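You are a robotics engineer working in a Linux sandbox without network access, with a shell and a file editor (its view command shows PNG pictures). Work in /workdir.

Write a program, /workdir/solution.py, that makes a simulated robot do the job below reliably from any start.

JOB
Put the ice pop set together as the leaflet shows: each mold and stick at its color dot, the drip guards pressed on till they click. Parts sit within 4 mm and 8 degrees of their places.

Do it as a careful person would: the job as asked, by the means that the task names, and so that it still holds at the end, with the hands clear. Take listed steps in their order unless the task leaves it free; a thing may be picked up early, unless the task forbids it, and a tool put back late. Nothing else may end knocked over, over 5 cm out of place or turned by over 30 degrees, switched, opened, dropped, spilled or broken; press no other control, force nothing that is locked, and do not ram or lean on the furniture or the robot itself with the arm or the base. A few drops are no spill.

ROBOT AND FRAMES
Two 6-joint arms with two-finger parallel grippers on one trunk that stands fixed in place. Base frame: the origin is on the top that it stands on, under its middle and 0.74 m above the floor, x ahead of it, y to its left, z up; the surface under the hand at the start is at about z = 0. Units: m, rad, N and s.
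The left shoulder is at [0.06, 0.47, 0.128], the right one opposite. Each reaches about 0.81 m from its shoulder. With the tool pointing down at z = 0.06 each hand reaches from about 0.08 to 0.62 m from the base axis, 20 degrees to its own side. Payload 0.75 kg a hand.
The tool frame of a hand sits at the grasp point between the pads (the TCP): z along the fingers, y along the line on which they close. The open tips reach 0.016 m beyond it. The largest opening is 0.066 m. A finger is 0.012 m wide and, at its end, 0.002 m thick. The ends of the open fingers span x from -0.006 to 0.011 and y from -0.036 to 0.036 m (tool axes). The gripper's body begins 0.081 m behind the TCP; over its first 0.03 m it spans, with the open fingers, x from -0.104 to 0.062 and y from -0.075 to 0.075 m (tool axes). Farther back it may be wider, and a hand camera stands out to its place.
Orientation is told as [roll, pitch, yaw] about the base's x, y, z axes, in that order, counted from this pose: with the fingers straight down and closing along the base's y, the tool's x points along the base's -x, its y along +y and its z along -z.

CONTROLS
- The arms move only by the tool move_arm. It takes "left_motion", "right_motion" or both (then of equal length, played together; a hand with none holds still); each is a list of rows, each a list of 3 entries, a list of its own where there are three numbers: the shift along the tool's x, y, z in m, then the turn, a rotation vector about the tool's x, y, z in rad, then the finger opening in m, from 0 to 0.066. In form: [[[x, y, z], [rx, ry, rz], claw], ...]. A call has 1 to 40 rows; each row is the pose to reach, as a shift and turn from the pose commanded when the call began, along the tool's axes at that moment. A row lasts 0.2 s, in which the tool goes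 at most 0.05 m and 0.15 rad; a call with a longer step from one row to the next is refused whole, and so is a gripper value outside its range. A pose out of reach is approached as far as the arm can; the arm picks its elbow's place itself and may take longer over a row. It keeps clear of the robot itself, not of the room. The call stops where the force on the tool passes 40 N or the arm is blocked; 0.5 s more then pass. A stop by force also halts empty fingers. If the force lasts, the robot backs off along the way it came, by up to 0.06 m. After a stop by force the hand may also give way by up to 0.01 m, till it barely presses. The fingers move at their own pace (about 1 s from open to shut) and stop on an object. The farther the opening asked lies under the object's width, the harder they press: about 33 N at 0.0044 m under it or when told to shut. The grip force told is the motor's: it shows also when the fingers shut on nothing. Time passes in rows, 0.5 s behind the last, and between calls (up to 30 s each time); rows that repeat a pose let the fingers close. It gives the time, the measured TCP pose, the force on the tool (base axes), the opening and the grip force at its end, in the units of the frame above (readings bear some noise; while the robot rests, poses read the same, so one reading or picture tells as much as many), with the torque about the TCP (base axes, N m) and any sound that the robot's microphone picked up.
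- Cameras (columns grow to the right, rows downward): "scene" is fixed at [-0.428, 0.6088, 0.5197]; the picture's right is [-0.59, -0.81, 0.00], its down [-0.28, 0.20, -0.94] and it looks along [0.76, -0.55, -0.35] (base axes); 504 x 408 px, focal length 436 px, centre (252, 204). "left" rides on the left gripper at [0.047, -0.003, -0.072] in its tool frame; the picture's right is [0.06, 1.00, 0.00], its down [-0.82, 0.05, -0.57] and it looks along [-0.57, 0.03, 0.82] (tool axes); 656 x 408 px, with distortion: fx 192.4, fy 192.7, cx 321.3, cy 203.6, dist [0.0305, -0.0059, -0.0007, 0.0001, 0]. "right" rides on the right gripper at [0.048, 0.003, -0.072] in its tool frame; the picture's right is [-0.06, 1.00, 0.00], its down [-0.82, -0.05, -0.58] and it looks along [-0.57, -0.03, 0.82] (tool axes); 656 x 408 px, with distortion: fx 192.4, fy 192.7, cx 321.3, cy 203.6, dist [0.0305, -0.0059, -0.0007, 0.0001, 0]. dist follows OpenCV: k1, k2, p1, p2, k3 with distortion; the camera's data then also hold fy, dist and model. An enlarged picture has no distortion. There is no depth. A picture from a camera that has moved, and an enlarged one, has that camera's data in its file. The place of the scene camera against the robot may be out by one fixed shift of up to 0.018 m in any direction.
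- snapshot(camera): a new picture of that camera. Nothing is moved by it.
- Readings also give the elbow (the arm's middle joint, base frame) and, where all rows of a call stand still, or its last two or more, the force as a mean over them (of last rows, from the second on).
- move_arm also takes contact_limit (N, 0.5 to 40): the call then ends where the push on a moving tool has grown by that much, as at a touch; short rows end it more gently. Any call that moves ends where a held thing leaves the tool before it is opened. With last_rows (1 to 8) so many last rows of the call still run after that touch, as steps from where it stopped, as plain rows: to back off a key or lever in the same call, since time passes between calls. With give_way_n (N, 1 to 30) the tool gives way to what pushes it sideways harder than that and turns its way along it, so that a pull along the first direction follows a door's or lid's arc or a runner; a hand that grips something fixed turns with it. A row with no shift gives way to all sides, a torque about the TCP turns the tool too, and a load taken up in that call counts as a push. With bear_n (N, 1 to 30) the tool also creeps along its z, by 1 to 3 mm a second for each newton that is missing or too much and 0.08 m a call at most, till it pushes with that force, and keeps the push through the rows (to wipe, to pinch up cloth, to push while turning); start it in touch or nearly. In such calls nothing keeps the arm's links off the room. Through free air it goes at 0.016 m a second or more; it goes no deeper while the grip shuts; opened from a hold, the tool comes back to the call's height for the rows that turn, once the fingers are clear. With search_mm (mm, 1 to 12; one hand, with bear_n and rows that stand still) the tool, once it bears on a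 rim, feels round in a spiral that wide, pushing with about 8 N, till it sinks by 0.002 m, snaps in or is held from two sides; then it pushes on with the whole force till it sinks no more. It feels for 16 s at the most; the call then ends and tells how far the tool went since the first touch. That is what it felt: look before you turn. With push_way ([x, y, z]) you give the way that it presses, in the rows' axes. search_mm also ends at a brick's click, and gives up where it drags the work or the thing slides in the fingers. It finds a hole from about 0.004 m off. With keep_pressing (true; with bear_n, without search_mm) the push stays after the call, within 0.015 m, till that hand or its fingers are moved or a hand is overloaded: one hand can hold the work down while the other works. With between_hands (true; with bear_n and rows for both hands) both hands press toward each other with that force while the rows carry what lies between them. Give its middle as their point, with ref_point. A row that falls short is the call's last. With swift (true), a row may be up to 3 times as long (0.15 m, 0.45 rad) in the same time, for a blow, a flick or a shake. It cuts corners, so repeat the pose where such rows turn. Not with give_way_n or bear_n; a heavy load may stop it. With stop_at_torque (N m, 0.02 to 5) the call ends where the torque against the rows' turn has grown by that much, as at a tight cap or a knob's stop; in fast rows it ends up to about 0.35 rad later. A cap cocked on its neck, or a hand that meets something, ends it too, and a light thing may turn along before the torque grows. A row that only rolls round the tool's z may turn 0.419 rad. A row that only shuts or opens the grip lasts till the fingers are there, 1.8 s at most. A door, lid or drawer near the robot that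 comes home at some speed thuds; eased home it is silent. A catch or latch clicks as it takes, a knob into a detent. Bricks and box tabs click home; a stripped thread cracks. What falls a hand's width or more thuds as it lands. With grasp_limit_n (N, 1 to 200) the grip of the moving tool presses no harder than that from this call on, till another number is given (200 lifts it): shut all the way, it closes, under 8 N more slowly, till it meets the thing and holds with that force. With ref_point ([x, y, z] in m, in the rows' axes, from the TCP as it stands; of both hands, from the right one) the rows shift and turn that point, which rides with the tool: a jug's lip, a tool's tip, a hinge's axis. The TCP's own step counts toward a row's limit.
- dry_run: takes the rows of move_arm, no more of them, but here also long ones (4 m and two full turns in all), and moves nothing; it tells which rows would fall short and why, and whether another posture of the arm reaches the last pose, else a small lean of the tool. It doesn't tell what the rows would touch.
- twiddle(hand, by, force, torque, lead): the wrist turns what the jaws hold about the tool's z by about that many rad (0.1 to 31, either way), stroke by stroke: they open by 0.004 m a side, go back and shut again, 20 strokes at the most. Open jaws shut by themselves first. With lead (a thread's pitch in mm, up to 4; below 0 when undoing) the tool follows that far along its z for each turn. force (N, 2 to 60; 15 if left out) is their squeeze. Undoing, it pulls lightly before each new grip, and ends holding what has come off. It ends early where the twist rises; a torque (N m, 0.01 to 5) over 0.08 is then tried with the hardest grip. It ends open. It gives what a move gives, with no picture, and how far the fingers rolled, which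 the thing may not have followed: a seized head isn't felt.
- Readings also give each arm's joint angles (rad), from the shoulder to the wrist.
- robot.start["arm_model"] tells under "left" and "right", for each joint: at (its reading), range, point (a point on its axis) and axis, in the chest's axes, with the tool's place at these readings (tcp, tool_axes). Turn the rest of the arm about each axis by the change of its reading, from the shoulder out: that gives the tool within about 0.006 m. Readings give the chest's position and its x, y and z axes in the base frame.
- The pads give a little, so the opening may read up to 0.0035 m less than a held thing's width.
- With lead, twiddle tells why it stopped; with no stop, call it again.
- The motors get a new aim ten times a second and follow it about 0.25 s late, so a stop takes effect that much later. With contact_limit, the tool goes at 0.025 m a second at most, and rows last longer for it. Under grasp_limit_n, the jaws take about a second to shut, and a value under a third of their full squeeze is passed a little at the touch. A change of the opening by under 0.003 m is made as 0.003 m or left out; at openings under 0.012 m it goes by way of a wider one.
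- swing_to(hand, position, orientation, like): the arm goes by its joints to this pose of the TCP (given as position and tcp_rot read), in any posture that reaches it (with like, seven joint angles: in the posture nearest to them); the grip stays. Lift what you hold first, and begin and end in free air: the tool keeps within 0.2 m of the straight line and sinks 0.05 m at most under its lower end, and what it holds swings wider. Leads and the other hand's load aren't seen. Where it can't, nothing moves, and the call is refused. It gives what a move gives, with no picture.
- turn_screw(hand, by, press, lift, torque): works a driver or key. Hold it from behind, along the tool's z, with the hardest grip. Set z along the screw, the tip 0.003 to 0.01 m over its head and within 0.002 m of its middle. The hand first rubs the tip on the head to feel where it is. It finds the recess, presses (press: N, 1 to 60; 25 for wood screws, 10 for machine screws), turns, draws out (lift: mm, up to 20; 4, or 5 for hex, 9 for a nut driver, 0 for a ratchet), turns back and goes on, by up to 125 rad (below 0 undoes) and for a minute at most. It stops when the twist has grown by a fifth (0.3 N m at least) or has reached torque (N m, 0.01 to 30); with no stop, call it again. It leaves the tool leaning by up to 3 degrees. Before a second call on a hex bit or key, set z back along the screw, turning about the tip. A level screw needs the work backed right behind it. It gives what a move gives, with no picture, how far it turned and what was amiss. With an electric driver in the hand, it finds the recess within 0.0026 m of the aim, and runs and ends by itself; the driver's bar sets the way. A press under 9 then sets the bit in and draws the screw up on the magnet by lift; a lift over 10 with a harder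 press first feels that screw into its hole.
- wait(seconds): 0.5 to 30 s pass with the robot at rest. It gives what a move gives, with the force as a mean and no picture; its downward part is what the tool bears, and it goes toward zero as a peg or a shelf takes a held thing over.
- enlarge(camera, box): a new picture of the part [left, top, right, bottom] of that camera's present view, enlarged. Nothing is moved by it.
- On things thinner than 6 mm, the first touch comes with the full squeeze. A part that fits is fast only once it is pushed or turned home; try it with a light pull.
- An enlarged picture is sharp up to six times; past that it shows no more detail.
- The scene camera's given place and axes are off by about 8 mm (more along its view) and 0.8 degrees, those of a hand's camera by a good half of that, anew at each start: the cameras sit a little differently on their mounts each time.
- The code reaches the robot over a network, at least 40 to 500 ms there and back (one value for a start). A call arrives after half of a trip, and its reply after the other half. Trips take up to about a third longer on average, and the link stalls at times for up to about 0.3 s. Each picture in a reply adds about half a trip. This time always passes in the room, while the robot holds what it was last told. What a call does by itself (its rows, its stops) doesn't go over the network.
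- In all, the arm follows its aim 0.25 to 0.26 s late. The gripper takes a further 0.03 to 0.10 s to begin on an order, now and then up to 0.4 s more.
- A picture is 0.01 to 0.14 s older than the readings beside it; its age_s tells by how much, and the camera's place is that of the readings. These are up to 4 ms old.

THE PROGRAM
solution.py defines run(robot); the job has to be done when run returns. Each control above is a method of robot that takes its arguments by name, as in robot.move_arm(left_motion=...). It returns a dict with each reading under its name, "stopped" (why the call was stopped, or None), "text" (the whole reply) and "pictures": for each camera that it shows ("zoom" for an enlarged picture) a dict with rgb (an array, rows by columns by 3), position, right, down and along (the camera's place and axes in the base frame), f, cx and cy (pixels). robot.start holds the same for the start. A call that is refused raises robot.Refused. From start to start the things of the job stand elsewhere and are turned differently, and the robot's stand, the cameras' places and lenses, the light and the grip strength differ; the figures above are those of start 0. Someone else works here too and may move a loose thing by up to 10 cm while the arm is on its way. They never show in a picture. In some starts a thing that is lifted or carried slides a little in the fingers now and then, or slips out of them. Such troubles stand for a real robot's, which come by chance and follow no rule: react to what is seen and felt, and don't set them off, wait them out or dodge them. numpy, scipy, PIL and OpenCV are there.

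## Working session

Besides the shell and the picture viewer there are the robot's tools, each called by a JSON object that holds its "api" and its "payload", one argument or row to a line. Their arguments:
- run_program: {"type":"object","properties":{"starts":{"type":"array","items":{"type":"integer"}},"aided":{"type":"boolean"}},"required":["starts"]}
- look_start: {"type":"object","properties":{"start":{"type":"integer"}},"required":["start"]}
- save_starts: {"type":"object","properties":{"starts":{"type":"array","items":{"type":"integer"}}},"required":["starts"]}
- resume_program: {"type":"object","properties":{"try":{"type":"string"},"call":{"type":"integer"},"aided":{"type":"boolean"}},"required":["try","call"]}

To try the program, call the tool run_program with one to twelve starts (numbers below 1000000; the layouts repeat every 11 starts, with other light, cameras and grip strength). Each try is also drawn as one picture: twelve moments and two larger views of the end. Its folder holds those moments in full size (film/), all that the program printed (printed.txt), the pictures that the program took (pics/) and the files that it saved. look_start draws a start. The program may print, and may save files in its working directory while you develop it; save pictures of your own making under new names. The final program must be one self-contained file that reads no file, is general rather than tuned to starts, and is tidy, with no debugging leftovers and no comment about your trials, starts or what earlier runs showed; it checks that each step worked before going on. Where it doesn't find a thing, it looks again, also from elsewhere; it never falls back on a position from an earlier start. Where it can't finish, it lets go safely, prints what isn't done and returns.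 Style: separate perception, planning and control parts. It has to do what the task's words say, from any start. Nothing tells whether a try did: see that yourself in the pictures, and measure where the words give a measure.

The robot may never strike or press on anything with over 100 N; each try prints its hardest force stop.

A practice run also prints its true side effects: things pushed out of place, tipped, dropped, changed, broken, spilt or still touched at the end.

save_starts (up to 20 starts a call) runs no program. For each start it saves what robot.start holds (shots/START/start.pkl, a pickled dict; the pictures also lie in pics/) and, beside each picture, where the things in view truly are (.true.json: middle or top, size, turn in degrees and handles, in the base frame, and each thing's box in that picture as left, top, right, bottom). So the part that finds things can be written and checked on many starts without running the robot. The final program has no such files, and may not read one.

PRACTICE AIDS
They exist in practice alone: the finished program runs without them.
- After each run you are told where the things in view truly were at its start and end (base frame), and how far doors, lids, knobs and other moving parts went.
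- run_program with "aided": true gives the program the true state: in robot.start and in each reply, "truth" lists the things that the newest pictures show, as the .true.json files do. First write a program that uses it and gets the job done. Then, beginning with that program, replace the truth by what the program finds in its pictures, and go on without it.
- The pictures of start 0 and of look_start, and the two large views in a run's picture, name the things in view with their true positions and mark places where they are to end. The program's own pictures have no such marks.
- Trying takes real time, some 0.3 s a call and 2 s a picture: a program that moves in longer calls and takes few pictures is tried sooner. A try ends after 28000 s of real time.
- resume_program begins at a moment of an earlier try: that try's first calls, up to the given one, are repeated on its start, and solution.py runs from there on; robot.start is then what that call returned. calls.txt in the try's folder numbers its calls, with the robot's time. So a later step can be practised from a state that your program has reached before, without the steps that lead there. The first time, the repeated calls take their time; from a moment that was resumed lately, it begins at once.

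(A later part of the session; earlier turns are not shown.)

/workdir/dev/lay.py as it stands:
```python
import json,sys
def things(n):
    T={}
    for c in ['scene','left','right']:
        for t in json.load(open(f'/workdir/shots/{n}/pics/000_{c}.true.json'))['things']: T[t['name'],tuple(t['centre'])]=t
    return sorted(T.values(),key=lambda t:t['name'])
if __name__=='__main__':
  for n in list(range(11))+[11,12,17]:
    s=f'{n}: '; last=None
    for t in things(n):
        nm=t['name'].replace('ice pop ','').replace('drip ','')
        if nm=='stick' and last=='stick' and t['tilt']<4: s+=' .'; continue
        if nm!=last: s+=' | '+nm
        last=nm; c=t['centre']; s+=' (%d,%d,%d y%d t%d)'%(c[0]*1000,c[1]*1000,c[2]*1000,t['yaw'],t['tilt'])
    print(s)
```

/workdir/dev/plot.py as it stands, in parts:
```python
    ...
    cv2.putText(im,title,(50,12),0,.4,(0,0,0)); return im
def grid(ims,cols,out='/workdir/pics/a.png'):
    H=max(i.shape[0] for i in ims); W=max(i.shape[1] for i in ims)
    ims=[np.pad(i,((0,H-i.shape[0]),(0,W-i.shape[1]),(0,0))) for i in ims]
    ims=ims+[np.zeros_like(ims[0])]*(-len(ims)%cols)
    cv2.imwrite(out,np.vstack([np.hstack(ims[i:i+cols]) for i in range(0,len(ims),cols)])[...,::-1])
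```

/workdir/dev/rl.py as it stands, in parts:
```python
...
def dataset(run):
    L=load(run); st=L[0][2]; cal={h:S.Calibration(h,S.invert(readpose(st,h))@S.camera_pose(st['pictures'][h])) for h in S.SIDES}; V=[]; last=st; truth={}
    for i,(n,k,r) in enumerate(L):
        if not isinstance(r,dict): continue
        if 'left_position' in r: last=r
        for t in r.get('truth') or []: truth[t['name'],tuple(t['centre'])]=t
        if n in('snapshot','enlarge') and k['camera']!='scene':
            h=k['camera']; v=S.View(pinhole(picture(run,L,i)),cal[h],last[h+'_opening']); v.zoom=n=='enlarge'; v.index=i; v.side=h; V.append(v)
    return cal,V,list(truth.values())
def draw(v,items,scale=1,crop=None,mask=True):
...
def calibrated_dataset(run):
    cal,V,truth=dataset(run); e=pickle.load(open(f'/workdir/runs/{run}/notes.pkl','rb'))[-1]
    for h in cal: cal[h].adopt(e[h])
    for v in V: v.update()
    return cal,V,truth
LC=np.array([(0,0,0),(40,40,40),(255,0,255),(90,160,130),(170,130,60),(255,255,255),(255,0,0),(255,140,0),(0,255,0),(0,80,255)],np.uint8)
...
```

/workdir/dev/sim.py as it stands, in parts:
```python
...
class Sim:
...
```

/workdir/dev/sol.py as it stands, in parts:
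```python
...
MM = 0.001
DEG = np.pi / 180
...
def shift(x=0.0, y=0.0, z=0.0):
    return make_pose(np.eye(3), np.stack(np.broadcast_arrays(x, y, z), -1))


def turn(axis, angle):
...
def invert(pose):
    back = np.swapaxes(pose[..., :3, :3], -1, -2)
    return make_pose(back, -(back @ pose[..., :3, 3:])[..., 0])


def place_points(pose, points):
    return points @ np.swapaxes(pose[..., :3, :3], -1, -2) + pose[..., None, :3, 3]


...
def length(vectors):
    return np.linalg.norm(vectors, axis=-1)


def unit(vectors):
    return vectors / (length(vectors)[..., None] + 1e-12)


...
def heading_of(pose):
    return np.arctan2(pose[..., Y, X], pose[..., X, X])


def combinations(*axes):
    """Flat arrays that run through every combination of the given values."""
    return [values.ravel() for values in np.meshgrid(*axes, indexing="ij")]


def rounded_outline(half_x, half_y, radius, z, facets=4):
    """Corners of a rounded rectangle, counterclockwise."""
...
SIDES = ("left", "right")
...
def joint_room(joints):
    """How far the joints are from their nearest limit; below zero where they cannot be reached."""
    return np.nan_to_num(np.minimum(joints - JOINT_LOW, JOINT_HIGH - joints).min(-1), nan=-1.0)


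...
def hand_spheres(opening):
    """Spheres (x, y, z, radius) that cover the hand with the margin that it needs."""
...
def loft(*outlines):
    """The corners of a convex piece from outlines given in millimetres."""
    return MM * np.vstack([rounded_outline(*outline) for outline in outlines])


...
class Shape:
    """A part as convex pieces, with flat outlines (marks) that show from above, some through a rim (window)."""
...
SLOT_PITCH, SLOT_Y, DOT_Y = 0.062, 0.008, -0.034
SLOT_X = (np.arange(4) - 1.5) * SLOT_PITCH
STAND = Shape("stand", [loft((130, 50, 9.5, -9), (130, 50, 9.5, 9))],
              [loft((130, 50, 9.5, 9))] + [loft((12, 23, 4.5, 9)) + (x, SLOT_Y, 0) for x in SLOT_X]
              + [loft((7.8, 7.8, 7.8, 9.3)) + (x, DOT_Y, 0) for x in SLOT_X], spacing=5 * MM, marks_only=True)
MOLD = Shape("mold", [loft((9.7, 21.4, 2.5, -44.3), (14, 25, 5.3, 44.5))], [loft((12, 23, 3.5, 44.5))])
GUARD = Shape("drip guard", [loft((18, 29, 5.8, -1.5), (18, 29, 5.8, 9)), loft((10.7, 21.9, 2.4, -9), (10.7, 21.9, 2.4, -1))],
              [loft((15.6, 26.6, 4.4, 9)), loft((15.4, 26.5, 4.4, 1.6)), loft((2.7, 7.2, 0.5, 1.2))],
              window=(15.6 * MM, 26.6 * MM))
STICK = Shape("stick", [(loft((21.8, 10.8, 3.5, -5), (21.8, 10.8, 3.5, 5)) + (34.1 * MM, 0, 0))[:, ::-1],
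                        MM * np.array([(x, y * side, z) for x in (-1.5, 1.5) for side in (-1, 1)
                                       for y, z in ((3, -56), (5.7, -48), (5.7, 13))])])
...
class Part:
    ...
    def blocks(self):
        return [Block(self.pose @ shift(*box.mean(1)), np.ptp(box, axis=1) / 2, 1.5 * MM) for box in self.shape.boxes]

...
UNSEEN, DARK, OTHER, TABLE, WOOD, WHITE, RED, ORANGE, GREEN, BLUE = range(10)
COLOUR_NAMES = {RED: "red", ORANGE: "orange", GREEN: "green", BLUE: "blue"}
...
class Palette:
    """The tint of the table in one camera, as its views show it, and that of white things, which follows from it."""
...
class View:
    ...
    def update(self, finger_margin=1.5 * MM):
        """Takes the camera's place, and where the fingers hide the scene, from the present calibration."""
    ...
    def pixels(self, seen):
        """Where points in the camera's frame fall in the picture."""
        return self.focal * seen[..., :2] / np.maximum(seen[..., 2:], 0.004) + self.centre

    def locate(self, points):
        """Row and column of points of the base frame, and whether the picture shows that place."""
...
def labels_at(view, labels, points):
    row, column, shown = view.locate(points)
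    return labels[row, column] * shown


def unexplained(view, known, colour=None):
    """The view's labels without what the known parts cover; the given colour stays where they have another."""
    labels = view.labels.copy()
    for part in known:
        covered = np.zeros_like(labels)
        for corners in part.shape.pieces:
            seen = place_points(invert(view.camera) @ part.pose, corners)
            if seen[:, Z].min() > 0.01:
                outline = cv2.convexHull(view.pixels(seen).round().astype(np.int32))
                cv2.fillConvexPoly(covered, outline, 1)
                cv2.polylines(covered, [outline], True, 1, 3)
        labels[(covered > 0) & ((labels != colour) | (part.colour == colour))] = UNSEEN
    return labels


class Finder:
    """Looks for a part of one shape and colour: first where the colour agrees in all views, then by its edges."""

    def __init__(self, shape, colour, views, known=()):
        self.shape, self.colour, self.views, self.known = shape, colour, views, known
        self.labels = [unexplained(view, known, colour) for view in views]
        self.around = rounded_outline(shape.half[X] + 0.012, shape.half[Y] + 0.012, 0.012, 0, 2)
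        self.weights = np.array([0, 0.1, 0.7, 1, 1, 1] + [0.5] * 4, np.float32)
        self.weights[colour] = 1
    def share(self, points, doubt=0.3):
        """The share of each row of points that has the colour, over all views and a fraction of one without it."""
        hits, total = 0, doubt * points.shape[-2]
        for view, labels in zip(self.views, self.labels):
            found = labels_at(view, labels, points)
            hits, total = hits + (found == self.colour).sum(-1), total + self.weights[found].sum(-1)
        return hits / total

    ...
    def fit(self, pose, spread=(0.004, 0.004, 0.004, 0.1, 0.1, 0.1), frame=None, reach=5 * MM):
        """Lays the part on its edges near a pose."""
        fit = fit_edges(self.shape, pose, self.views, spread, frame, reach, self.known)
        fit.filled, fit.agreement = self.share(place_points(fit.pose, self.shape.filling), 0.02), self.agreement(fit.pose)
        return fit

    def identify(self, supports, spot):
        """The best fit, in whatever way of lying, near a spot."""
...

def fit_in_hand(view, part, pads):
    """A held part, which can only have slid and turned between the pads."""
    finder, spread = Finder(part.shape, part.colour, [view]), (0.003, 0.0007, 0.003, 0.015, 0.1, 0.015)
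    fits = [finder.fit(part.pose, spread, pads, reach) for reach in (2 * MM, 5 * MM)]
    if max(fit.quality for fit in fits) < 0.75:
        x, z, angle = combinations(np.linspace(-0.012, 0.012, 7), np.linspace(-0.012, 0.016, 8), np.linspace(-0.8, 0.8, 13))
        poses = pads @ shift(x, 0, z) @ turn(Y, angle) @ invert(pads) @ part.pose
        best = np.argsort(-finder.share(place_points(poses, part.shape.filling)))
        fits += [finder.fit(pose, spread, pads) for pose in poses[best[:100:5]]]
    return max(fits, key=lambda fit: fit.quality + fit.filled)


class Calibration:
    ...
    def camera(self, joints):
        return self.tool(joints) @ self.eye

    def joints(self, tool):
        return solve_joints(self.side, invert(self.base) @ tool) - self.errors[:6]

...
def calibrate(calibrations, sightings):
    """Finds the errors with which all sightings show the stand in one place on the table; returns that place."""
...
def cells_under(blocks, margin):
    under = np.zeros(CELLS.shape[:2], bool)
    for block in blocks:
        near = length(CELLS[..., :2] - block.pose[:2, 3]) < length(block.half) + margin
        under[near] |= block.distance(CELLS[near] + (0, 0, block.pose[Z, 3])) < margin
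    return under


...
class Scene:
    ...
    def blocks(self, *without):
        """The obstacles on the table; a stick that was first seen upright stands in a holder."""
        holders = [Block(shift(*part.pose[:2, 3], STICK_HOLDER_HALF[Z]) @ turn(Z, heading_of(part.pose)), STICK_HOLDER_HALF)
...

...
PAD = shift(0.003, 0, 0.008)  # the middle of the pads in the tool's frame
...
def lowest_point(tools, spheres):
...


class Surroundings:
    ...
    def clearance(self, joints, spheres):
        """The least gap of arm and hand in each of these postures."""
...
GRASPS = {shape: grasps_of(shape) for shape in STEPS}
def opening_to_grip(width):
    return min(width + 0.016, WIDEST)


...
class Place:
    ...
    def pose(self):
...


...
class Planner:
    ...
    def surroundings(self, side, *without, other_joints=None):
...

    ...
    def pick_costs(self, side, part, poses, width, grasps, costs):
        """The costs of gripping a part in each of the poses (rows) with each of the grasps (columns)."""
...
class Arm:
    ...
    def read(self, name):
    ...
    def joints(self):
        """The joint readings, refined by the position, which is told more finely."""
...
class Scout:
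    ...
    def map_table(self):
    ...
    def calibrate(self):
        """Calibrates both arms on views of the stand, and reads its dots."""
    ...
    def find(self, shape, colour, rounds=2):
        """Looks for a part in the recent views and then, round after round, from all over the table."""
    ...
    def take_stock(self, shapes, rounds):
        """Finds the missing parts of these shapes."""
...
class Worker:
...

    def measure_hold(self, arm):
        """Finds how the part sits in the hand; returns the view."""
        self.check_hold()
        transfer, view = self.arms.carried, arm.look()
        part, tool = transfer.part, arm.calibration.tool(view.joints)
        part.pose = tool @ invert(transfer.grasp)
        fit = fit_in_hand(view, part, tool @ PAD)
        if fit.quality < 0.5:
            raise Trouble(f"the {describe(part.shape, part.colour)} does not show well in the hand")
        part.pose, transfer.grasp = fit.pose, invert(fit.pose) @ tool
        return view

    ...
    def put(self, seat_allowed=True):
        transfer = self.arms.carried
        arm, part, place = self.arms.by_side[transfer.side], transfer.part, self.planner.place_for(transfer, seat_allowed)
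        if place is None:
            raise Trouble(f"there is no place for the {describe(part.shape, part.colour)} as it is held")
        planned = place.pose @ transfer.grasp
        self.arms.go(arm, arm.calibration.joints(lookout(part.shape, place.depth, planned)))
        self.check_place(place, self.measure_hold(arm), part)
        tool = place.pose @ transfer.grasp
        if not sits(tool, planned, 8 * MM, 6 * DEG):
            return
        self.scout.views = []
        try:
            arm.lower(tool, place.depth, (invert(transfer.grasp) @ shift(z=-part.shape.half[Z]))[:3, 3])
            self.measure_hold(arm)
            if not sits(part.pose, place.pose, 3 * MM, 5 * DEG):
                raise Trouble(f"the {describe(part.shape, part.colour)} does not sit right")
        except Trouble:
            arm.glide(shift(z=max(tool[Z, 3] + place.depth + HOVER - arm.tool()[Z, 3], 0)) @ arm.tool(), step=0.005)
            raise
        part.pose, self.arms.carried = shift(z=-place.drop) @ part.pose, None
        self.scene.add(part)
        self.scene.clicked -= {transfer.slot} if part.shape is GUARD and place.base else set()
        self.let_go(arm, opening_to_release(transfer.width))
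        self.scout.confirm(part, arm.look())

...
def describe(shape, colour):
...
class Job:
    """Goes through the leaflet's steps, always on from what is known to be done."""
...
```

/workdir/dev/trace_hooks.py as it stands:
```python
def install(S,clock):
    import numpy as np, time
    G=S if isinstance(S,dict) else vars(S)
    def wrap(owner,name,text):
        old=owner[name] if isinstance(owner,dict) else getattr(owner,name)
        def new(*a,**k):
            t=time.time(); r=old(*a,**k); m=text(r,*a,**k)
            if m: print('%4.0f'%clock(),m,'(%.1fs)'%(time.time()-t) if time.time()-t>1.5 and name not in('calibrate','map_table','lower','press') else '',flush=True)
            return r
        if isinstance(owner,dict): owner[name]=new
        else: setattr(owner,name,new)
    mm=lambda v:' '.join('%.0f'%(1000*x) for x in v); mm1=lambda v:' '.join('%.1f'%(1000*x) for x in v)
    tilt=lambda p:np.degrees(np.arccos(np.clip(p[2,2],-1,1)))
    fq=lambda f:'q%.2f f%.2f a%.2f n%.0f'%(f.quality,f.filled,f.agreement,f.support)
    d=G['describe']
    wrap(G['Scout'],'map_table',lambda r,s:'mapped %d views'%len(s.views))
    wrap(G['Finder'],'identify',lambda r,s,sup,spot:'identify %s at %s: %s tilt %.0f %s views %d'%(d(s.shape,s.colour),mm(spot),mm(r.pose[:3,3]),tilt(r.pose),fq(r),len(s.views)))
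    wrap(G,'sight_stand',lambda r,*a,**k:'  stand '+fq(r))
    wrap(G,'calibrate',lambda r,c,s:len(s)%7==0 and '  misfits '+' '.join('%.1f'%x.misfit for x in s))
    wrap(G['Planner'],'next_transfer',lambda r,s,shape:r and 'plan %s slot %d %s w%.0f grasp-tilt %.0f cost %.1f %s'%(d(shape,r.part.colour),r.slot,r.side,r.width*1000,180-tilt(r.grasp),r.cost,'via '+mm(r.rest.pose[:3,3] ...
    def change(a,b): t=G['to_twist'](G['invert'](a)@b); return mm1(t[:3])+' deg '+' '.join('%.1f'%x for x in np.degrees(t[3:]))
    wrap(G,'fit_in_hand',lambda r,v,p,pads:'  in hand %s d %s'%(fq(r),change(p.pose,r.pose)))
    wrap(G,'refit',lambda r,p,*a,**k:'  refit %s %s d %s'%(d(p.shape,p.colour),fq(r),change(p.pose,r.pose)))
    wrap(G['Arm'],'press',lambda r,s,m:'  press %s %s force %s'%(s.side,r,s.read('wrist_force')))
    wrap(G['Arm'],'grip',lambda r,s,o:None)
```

View /workdir/start0/pics/000_scene.png

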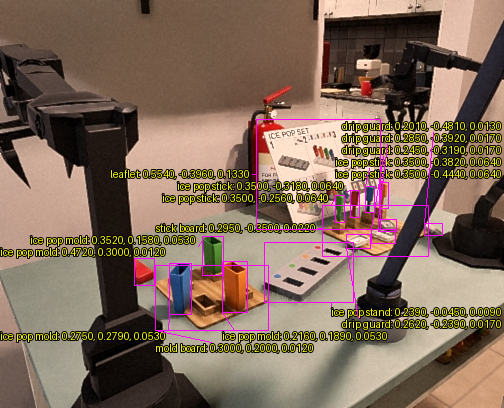

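View /workdir/pics/sim.png

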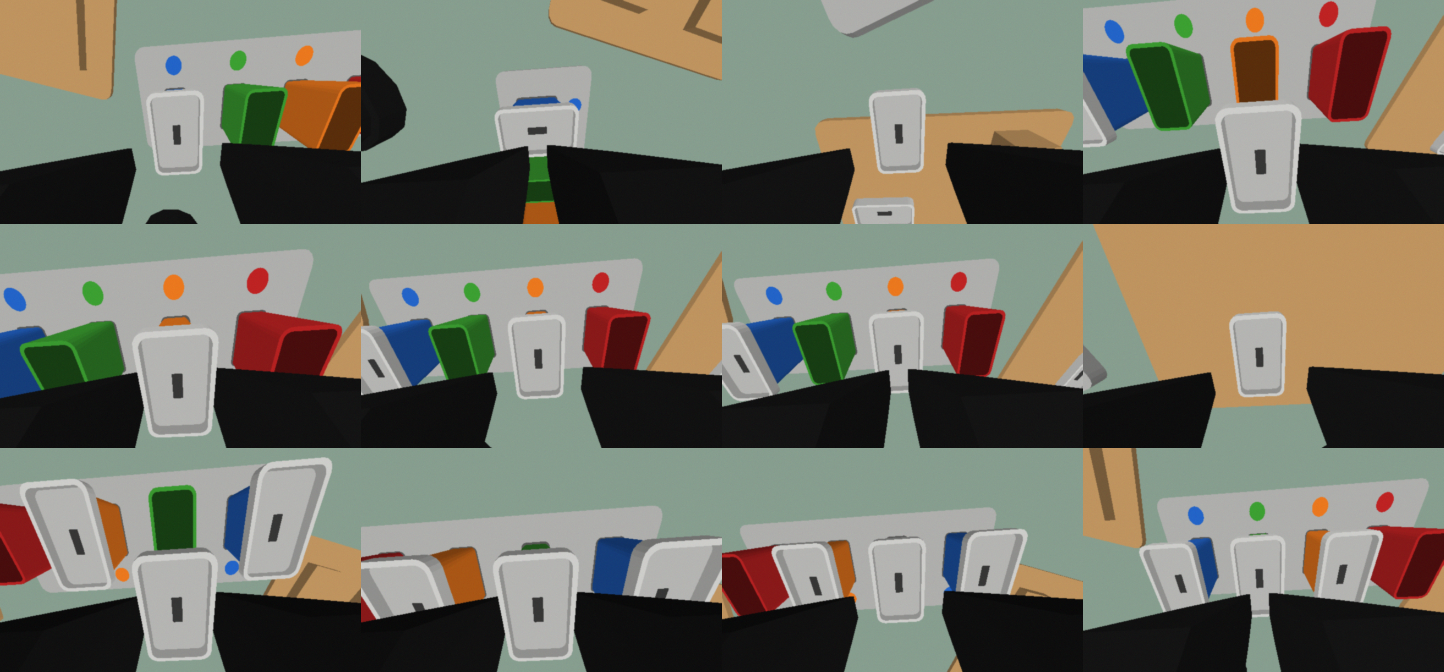

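```bash
cd /workdir; python - <<'E'
import re
p='src/d_perception.py'; s=open(p).read()
old=s[s.index("def unexplained("):s.index("class Finder:")]
new='''def covered_by(view, pose, pieces):
    """The pixels that convex pieces in this pose cover."""
    covered = np.zeros_like(view.labels)
    for corners in pieces:
        seen = place_points(invert(view.camera) @ pose, corners)
        if seen[:, Z].min() > 0.01:
            outline = cv2.convexHull(view.pixels(seen).round().astype(np.int32))
            cv2.fillConvexPoly(covered, outline, 1)
            cv2.polylines(covered, [outline], True, 1, 3)
    return covered > 0


def unexplained(view, known, colour=None):
    """The view's labels without what the known parts cover; the given colour stays where they have another."""
    labels = view.labels.copy()
    for part in known:
        labels[covered_by(view, part.pose, part.shape.pieces) & ((labels != colour) | (part.colour == colour))] = UNSEEN
        if part.shape is STAND:
            labels[covered_by(view, part.pose, DOTS)] = UNSEEN
    return labels


'''
s=s.replace(old,new)
old=s[s.index("def fit_in_hand("):]
new='''def fit_in_hand(view, part, pads, known):
    """A held part, which can only have slid and turned between the pads."""
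    finder, spread = Finder(part.shape, part.colour, [view], known), (0.003, 0.0007, 0.003, 0.015, 0.1, 0.015)
    near = max((finder.fit(part.pose, spread, pads, reach) for reach in (2 * MM, 5 * MM)), key=lambda fit: fit.quality)
    if near.quality > 0.75:
        return near
    x, z, angle = combinations(np.linspace(-0.012, 0.012, 7), np.linspace(-0.012, 0.016, 8), np.linspace(-0.8, 0.8, 13))
    poses = pads @ shift(x, 0, z) @ turn(Y, angle) @ invert(pads) @ part.pose
    best = np.argsort(-finder.share(place_points(poses, part.shape.filling)))
    far = max((finder.fit(pose, spread, pads) for pose in poses[best[:100:5]]), key=lambda fit: fit.quality + fit.filled)
    return far if far.quality + far.filled > near.quality + near.filled + 0.12 else near
'''
s=s.replace(old,new); open(p,'w').write(s)
p='src/c_parts.py'; s=open(p).read()
s=s.replace('''STAND = Shape("stand", [loft((130, 50, 9.5, -9), (130, 50, 9.5, 9))],
              [loft((130, 50, 9.5, 9))] + [loft((12, 23, 4.5, 9)) + (x, SLOT_Y, 0) for x in SLOT_X]
              + [loft((7.8, 7.8, 7.8, 9.3)) + (x, DOT_Y, 0) for x in SLOT_X], spacing=5 * MM, marks_only=True)''',
'''DOTS = [loft((7.8, 7.8, 7.8, 9.3)) + (x, DOT_Y, 0) for x in SLOT_X]
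STAND = Shape("stand", [loft((130, 50, 9.5, -9), (130, 50, 9.5, 9))],
              [loft((130, 50, 9.5, 9))] + [loft((12, 23, 4.5, 9)) + (x, SLOT_Y, 0) for x in SLOT_X] + DOTS,
              spacing=5 * MM, marks_only=True)''')
open(p,'w').write(s)
p='src/j_job.py'; s=open(p).read()
s=s.replace('''    def measure_hold(self, arm):
        """Finds how the part sits in the hand; returns the view."""''','''    def measure_hold(self, arm, hiders=()):
        """Finds how the part sits in the hand; returns the view."""''')
s=s.replace("fit_in_hand(view, part, tool @ PAD)","fit_in_hand(view, part, tool @ PAD, hiders)")
s=s.replace('''            self.measure_hold(arm)
            if not sits''','''            self.measure_hold(arm, self.scene.parts)
            if not sits''')
open(p,'w').write(s)
p='dev/trace_hooks.py'; s=open(p).read()
s=s.replace("lambda r,v,p,pads:'  in hand","lambda r,v,p,*a:'  in hand")
open(p,'w').write(s)
E
python build.py; cd dev; cat > t30.py <<'E'
import sim,sol as S,numpy as np,pickle,sys
from sol import *
s=sim.Sim(int(sys.argv[1])); job=S.Job(s); job.scout.map_table(); job.scout.find(STAND,WHITE); job.scout.calibrate(); job.scout.take_stock((MOLD,STICK,GUARD),0)
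for p in job.scene.parts: print(describe(p.shape,p.colour),(p.pose[:3,3]*1000).round(),p.pose[2,2].round(2))
for p in job.scene.parts:
    if p.shape is GUARD and p.pose[2,2]<.95:
        for side in SIDES:
          for width,grasps,costs in GRASPS[GUARD]:
            c=job.planner.pick_costs(side,p,p.pose[None],width,grasps,costs)[0]; print(side,width,np.sort(c)[:5].round(2))
            if side=='right':
                T=p.pose@grasps; J=job.planner.calibrations[side].joints(T); A=job.planner.surroundings(side,p); ok=joint_room(J)>0
                print(np.c_[np.degrees(np.arccos(-T[:,2,2])),joint_room(J),lowest_point(T,hand_spheres(opening_to_grip(width)))*1000,A.clearance(np.nan_to_num(J),hand_spheres(opening_to_grip(width)))*1000][ok].round(2))
E
export OMP_NUM_THREADS=1 OPENBLAS_NUM_THREADS=1; time python t30.py 0
```

```text
1894 lines
stand [238. -46.   9.] 1.0
red mold [352. 157.  53.] 1.0
orange mold [216. 185.  52.] 1.0
green mold [275. 278.  53.] 1.0
blue mold [472. 299.  12.] 0.03
red stick [ 350. -319.   64.] 1.0
orange stick [ 350. -449.   64.] 1.0
green stick [ 349. -257.   65.] 1.0
blue stick [ 350. -383.   64.] 1.0
drip guard [ 245. -320.   18.] 1.0
drip guard [ 262. -240.   18.] 1.0
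drip guard [ 285. -393.   18.] 1.0
drip guard [ 201. -482.   17.] 0.82
left 0.036000000000000004 [inf inf inf inf inf]
left 0.058 [inf inf inf inf inf]
right 0.036000000000000004 [inf inf inf inf inf]
[[  35.02    0.14   -3.77  -42.  ]
 [  35.02    0.13   -3.77  -57.77]
 [  37.69    0.27   -5.03  -52.  ]
 [  37.69    0.29   -4.81  -52.  ]
 [  44.79    0.41   -5.76  -52.  ]
 [  44.79    0.43   -5.35  -52.  ]
 [  52.47    0.45   -5.92  -52.  ]
 [  52.47    0.53   -5.38  -52.  ]
 [  59.68    0.42   -6.9   -47.  ]
 [  59.68    0.6   -27.9   -47.  ]
 [  69.71    0.4   -16.1   -37.  ]
 [  69.71    0.46  -55.92  -55.92]
 [  89.96    0.22  -46.63  -46.63]
 [  89.96    0.22 -100.89 -100.89]
 [  90.04    0.01 -101.08 -101.08]
 [  35.02    0.15   -0.5   -42.  ]
 [  35.02    0.13   -0.5   -54.49]
 [  37.73    0.     -1.87  -32.21]
 [  37.69    0.28   -1.86  -52.  ]
 [  37.69    0.3    -1.65  -52.  ]
 [  44.79    0.42   -2.92  -52.  ]
 [  44.79    0.44   -2.51  -52.  ]
 [  52.47    0.45   -3.49  -57.  ]
 [  52.47    0.54   -2.94  -52.  ]
 [  59.68    0.42   -4.88  -52.  ]
 [  59.68    0.58  -25.89  -52.  ]
 [  69.71    0.4   -14.71  -42.  ]
 [  69.71    0.45  -54.53  -54.53]
 [  89.96    0.2   -46.63  -46.63]
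 [  89.96    0.21 -100.89 -100.89]
 [  90.04    0.01 -101.08 -101.08]]
right 0.058 [inf inf inf inf inf]
[[  35.02    0.14    8.83  -57.  ]
 [  35.02    0.13    8.25  -37.  ]
 [  20.02    0.11    9.25  -37.  ]
 [  50.02    0.17    8.32  -72.  ]
 [  50.02    0.19  -13.5   -77.  ]
 [  20.02    0.11    8.91  -24.77]
 [   5.02    0.12   10.33  -24.77]
 [  65.02    0.26  -53.14 -102.  ]
 [   5.02    0.12   10.24  -24.64]
 [   6.98    0.15   10.03  -22.19]
 [  77.02    0.33  -81.73 -107.  ]
 [   6.98    0.15   10.15  -20.25]
 [  16.98    0.18    9.13  -16.3 ]
 [  87.02    0.38 -102.44 -107.  ]
 [  16.98    0.19    9.42  -13.36]
 [  29.98    0.24    8.39   -4.94]
 [ 100.02    0.29 -131.52 -131.52]
 [  29.98    0.25    8.89   -4.62]
 [  54.98    0.08    8.5    -4.98]
 [  54.98    0.39  -26.97  -26.97]
 [  99.98    0.31 -131.45 -131.45]
 [  35.02    0.15   12.1   -62.  ]
 [  35.02    0.14   11.53  -37.  ]
 [  20.02    0.12   13.01  -42.  ]
 [  50.02    0.17   10.89  -77.  ]
 [  50.02    0.2   -10.93  -77.  ]
 [  20.02    0.12   12.67  -24.77]
 [   5.02    0.13   14.31  -24.77]
 [  65.02    0.27  -51.45 -102.  ]
 [   5.02    0.13   14.23  -24.67]
 [   6.98    0.16   14.    -22.05]
 [  77.02    0.33  -80.84 -112.  ]
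 [   6.98    0.16   14.12  -20.07]
 [  16.98    0.19   12.95  -15.73]
 [  87.02    0.39 -102.24 -112.  ]
 [  16.98    0.2    13.24  -12.73]
 [  29.98    0.25   11.86   -3.61]
 [ 100.02    0.29 -132.21 -132.21]
 [  29.98    0.26   12.36   -2.6 ]
 [  54.98    0.08   10.79   -3.92]
 [  54.98    0.4   -24.67  -24.67]
 [  99.98    0.3  -132.15 -132.15]]
real	0m40.665s
user	0m40.279s
sys	0m0.470s
```

```bash
cd /workdir/dev; cat plot.py t21.py; cat >> rl.py <<'E'
def mapimage(scene,scale=3):
    g=scene.ground; im=np.zeros(g.bare.shape+(3,),np.uint8); im[g.inward>0]=(120,120,120); im[g.bare>0]=(90,170,130); im[g.tall<0]=(255,80,80); im[(g.tall<0)&(g.inward<0)]=(90,0,0)
    im[S.cells_under(g.boards,0)]=(190,150,80); im[S.cells_under([b for b in S.FIXED_BLOCKS if b.pose[2,3]<.1],0)]=0
    for p in scene.parts: im[S.cells_under(p.blocks(),0)]=LC[p.colour]
    return cv2.resize(np.ascontiguousarray(im[::-1,::-1][20:230,30:330]),None,fx=scale,fy=scale,interpolation=cv2.INTER_NEAREST)
E
sed -i "s/@S.camera_pose(st\['pictures'\]\[h\])) for h in S.SIDES}/@S.camera_pose(st['pictures'][h]),S.Palette()) for h in S.SIDES}/" rl.py
cat > t31.py <<'E'
import sim,sol as S,numpy as np,pickle,sys,rl,cv2
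from sol import *
s=sim.Sim(int(sys.argv[1])); job=S.Job(s); job.scout.map_table(); job.scout.find(STAND,WHITE); job.scout.calibrate(); job.scout.take_stock((MOLD,STICK,GUARD),0)
cv2.imwrite('/workdir/pics/a.png',rl.mapimage(job.scene)[...,::-1])
E
export OMP_NUM_THREADS=1 OPENBLAS_NUM_THREADS=1; python t31.py 0
```

```text
import numpy as np, cv2
def panel(series,title='',size=(300,210),line=False):
    W,H=size; im=np.full((H,W,3),255,np.uint8)
    X=np.concatenate([np.ravel(s[0]) for s in series]); Y=np.concatenate([np.ravel(s[1]) for s in series])
    x0,x1,y0,y1=X.min(),X.max()+1e-9,Y.min(),Y.max()+1e-9
    f=lambda x,y:(int(45+(x-x0)/(x1-x0)*(W-55)),int(H-20-(y-y0)/(y1-y0)*(H-40)))
    for t in np.linspace(0,1,5):
        y=y0+t*(y1-y0); cv2.line(im,f(x0,y),f(x1,y),(220,220,220)); cv2.putText(im,'%.3g'%y,(0,f(x0,y)[1]+3),0,.33,(0,0,0))
        x=x0+t*(x1-x0); cv2.putText(im,'%.3g'%x,(f(x,y0)[0]-12,H-5),0,.33,(0,0,0))
    for x,y,c in series:
        pts=[f(a,b) for a,b in zip(x,y)]
        for p in pts: cv2.circle(im,p,2,c,-1)
        if line: cv2.polylines(im,[np.array(pts)],False,c)
    cv2.putText(im,title,(50,12),0,.4,(0,0,0)); return im
def grid(ims,cols,out='/workdir/pics/a.png'):
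    H=max(i.shape[0] for i in ims); W=max(i.shape[1] for i in ims)
    ims=[np.pad(i,((0,H-i.shape[0]),(0,W-i.shape[1]),(0,0))) for i in ims]
    ims=ims+[np.zeros_like(ims[0])]*(-len(ims)%cols)
    cv2.imwrite(out,np.vstack([np.hstack(ims[i:i+cols]) for i in range(0,len(ims),cols)])[...,::-1])
from rl import *
from plot import grid
import sys,time
def report(name,fits,truth,off,n):
    for k,f in enumerate(fits):
        p=(S.invert(off)@f.pose); ts=[t for t in truth if t['name'].endswith(name)]; t=min(ts,key=lambda t:S.length(p[:3,3]-t['centre'])); d=(p[:3,3]-t['centre'])*1000
        tilt=np.degrees(np.arccos(p[2,2])); ok=S.length(d)<15
        print('  ',name,'*' if k<n else ' ','OK ' if ok else '-- ','q %.2f a %.2f'%(f.quality,f.agreement),d.round(0) if ok else p[:3,3],'tilt %.0f/%d'%(tilt,t['tilt']),'dyaw %.0f'%((np.degrees(S.heading_of(p))-t['yaw']+90)%180-90) if ok else '')
for run in sys.argv[1:]:
    cal,V,truth,T,off=survey_dataset(run); V=[v for v in V if not v.zoom]; V=[v for h in S.SIDES for v in [v for v in V if v.side==h][:7]]
    places=np.stack(S.combinations(np.arange(-.2,.6,.006),np.arange(-.6,.6,.006)),-1); known=[S.Part(S.STAND,S.WHITE,T)]; print(run,len(V))
    for sh,cols,n in ((S.MOLD,S.COLOUR_NAMES,1),(S.STICK,S.COLOUR_NAMES,1),(S.GUARD,[S.WHITE],4)):
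        for c in cols:
            t=time.time(); fits=S.Finder(sh,c,V,known).search(places,n+1+(n>1)*2); print(sh.name,c,'%.1fs'%(time.time()-t)); report(sh.name,fits,truth,off,n)
            known+=[S.Part(sh,c,f.pose) for f in fits[:n]]
```

View /workdir/pics/a.png

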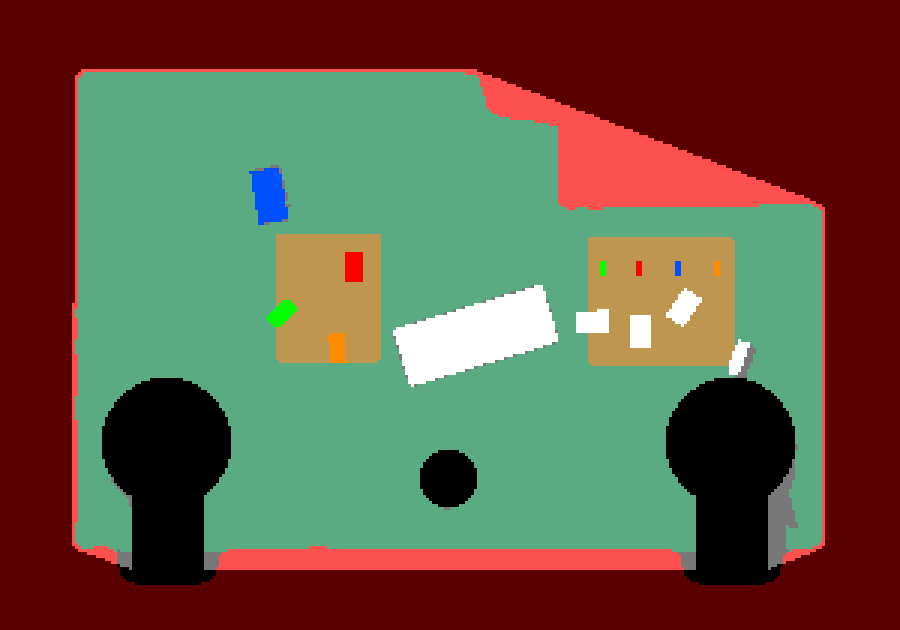

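```bash
cd /workdir/dev; cat > t32.py <<'E'
from rl import *
from plot import grid
from sol import *
cal,V,truth=calibrated_dataset('016_start0')
for h in cal: cal[h].palette=Palette([v for v in V if v.side==h])
for v in V: v.update()
spot=np.array([.201,-.481,.013])
vs=[v for v in V if v.zoom and v.locate(spot[None])[2][0] and length(v.camera[:3,3]-spot)<.3]
print(len(vs),[round(length(v.camera[:3,3]-spot),2) for v in vs])
sup=np.vstack([np.stack(combinations(np.arange(.17,.24,.005),np.arange(-.52,-.44,.005),[z]),-1) for z in (0,.008)])
f=Finder(GUARD,WHITE,vs[:3]).identify(sup,spot); print(f.pose,f.quality,f.agreement,f.filled,place_points(f.pose,GUARD.corners)[:,2].min())
grid([draw(v,[(GUARD,f.pose)],2,(420,330)) for v in vs[:4]],4)
E
export OMP_NUM_THREADS=1 OPENBLAS_NUM_THREADS=1; python t32.py
```

```text
6 [np.float64(0.29), np.float64(0.13), np.float64(0.13), np.float64(0.13), np.float64(0.13), np.float64(0.13)]
[[-0.012 -0.996  0.085  0.197]
 [-0.867  0.053  0.495 -0.487]
 [-0.498 -0.068 -0.865  0.021]
 [ 0.     0.     0.     1.   ]] 0.6077184349924056 0.6559643465186433 0.849303075682525 0.00318366574213522
```

View /workdir/pics/a.png

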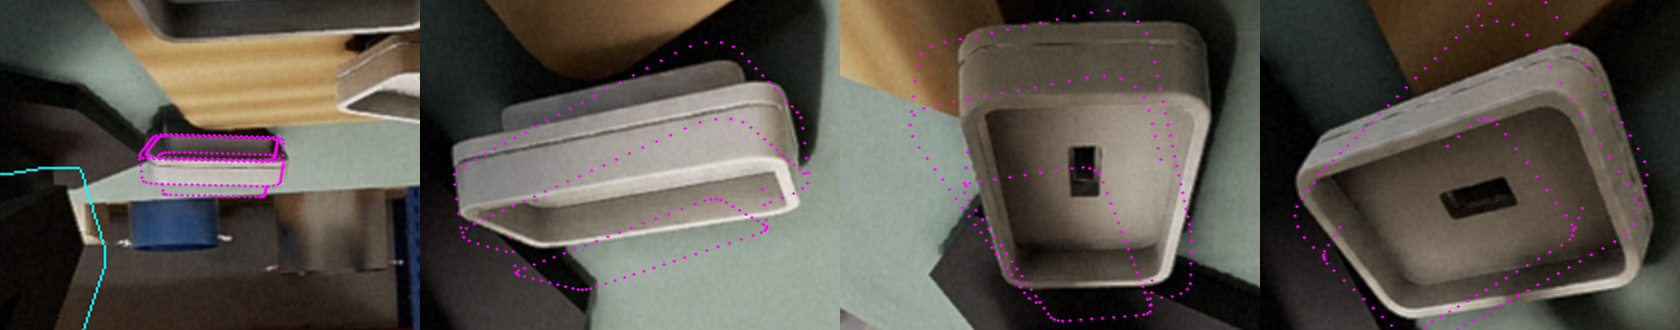

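```bash
cd /workdir/dev; cat > t33.py <<'E'
from rl import *
from plot import grid
from sol import *
import itertools,time,sys
cal,V,truth=calibrated_dataset('016_start0')
for h in cal: cal[h].palette=Palette([v for v in V if v.side==h and not v.zoom])
for v in V: v.update()
print(len(V),sum(v.zoom for v in V))
SH={'mold':MOLD,'guard':GUARD,'stick':STICK}; rng=np.random.default_rng(0); ims=[]; seen=[]
for t in truth:
    nm=t['name'].split()[-1]
    if nm not in SH or (len(sys.argv)>1 and nm not in sys.argv[1:]): continue
    spot=np.array(t['centre']); sh=SH[nm]
    if any(length(spot-s)<.005 for s in seen): continue
    seen.append(spot)
    vs=[v for v in V if v.zoom and v.locate(spot+rounded_outline(.025,.025,.025,0,2))[2].all() and length(v.camera[:3,3]-spot)<.24]
    if len(vs)<2: print(nm,spot,'views',len(vs)); continue
    pts=spot+(0,0,.035*(sh is STICK))+rng.uniform(-.004,.004,(30,3)); L=np.hstack([labels_at(v,v.labels,pts) for v in vs]); col=WHITE if sh is GUARD else max(COLOUR_NAMES,key=lambda c:(L==c).sum())
    sup=np.vstack([np.stack(combinations(np.arange(-.05,.05,.005)+spot[0],np.arange(-.05,.05,.005)+spot[1],[z]),-1) for z in (0,.008)])
    pairs=[p for p in itertools.combinations(vs,2) if unit(p[0].camera[:3,3]-spot)@unit(p[1].camera[:3,3]-spot)<np.cos(22*DEG)]; out=[]
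    for k in rng.permutation(len(pairs))[:6]:
        t0=time.time(); f=Finder(sh,col,list(pairs[k])).identify(sup,spot+rng.normal(0,.004,3)); d=length(f.pose[:3,3]-spot)*1000; dt=np.degrees(np.arccos(f.pose[2,2]))-t['tilt']; dy=(np.degrees(heading_of(f.pose))-t['yaw']+90)%180-90
        bad=d>4 or abs(dt)>6; out.append('%s%.0fmm %+.0f %+.0f q%.2f a%.2f'%('BAD ' if bad else '',d,dt,dy,f.quality,f.agreement))
        if bad: ims+=[draw(v,[(sh,f.pose)],1,(250,200)) for v in pairs[k]]
    print(nm,col,spot,t['tilt'],len(vs),' | '.join(out),'%.1fs'%(time.time()-t0))
if ims: grid(ims[:24],6)
E
export OMP_NUM_THREADS=1 OPENBLAS_NUM_THREADS=1; python t33.py
```

```text
40 40
mold 6 [0.472 0.3   0.012] 88 5 BAD 36mm +22 -70 q0.61 a0.65 | BAD 6mm -88 -10 q0.00 a0.00 | BAD 22mm +3 +24 q0.45 a0.48 | BAD 28mm +12 -69 q0.51 a0.60 | BAD 44mm -10 -81 q0.48 a0.42 | BAD 27mm -1 -40 q0.44 a0.34 0.2s
stick 6 [ 0.35  -0.318  0.064] 1 3 BAD 12mm +3 -87 q0.74 a0.67 | BAD 5mm -1 -0 q0.69 a0.60 | BAD 5mm +0 -4 q0.76 a0.65 0.1s
mold [0.216 0.189 0.053] views 0
stick [ 0.35  -0.444  0.064] views 0
mold 8 [0.352 0.158 0.053] 0 6 4mm +1 -7 q0.62 a0.71 | BAD 16mm +170 +5 q0.71 a0.73 | BAD 4mm +0 -1 q0.76 a0.78 | BAD 14mm +168 -9 q0.68 a0.73 | BAD 4mm +0 +0 q0.89 a0.66 | BAD 12mm +0 -22 q0.75 a0.75 0.2s
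stick 8 [ 0.35  -0.256  0.064] 1 5 BAD 4mm +0 +0 q0.84 a0.71 | BAD 5mm +4 -46 q0.78 a0.66 | 2mm +3 -0 q0.78 a0.75 | 4mm +2 -0 q0.76 a0.62 | 3mm +4 +0 q0.88 a0.70 | BAD 5mm +2 +39 q0.66 a0.76 0.2s
mold [0.275 0.279 0.053] views 0
stick [ 0.35  -0.382  0.064] views 0
guard 5 [ 0.262 -0.239  0.017] 0 3 BAD 4mm +0 -0 q0.93 a0.67 | BAD 5mm +0 -1 q0.92 a0.74 | BAD 4mm +0 -0 q0.88 a0.76 0.3s
guard 5 [ 0.245 -0.319  0.017] 0 5 BAD 4mm +0 -0 q0.88 a0.85 | BAD 4mm +0 -0 q0.93 a0.77 | BAD 4mm +0 -0 q0.93 a0.83 | BAD 9mm +164 -0 q0.68 a0.82 | BAD 4mm +0 -0 q0.93 a0.79 | BAD 4mm +0 -0 q0.88 a0.82 0.3s
guard 5 [ 0.285 -0.392  0.017] 0 2 BAD 9mm +163 +1 q0.61 a0.57 0.3s
guard 5 [ 0.201 -0.481  0.013] 35 5 BAD 15mm +116 -7 q0.62 a0.78 | BAD 6mm +22 -28 q0.55 a0.72 | BAD 9mm +110 +13 q0.61 a0.72 | BAD 5mm +0 -0 q0.80 a0.74 | BAD 8mm +52 +59 q0.55 a0.72 | BAD 9mm +110 -57 q0.53 a0.70 0.3s
mold 6 [0.501 0.231 0.012] 88 3 BAD 41mm +12 +79 q0.46 a0.47 | BAD 35mm -7 +54 q0.46 a0.58 | BAD 18mm -1 +61 q0.76 a0.80 0.2s
```

```bash
cd /workdir/dev; python - <<'E'
s=open('t33.py').read()
s=s.replace("d=length(f.pose[:3,3]-spot)*1000","d=length(f.pose[:3,3]-spot-OFF)*1000").replace("bad=d>4 or abs(dt)>6","bad=d>5 or abs(dt)>6 or (abs(dy)>8 and t['tilt']<60)").replace("seen=[]","seen=[np.array([.472,.3,.012]),np.array([.501,.231,.012])]; OFF=np.array([0,0,0])")
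open('t33.py','w').write(s)
E
export OMP_NUM_THREADS=1 OPENBLAS_NUM_THREADS=1; python t33.py >/dev/null
```

```text
(no output)
```

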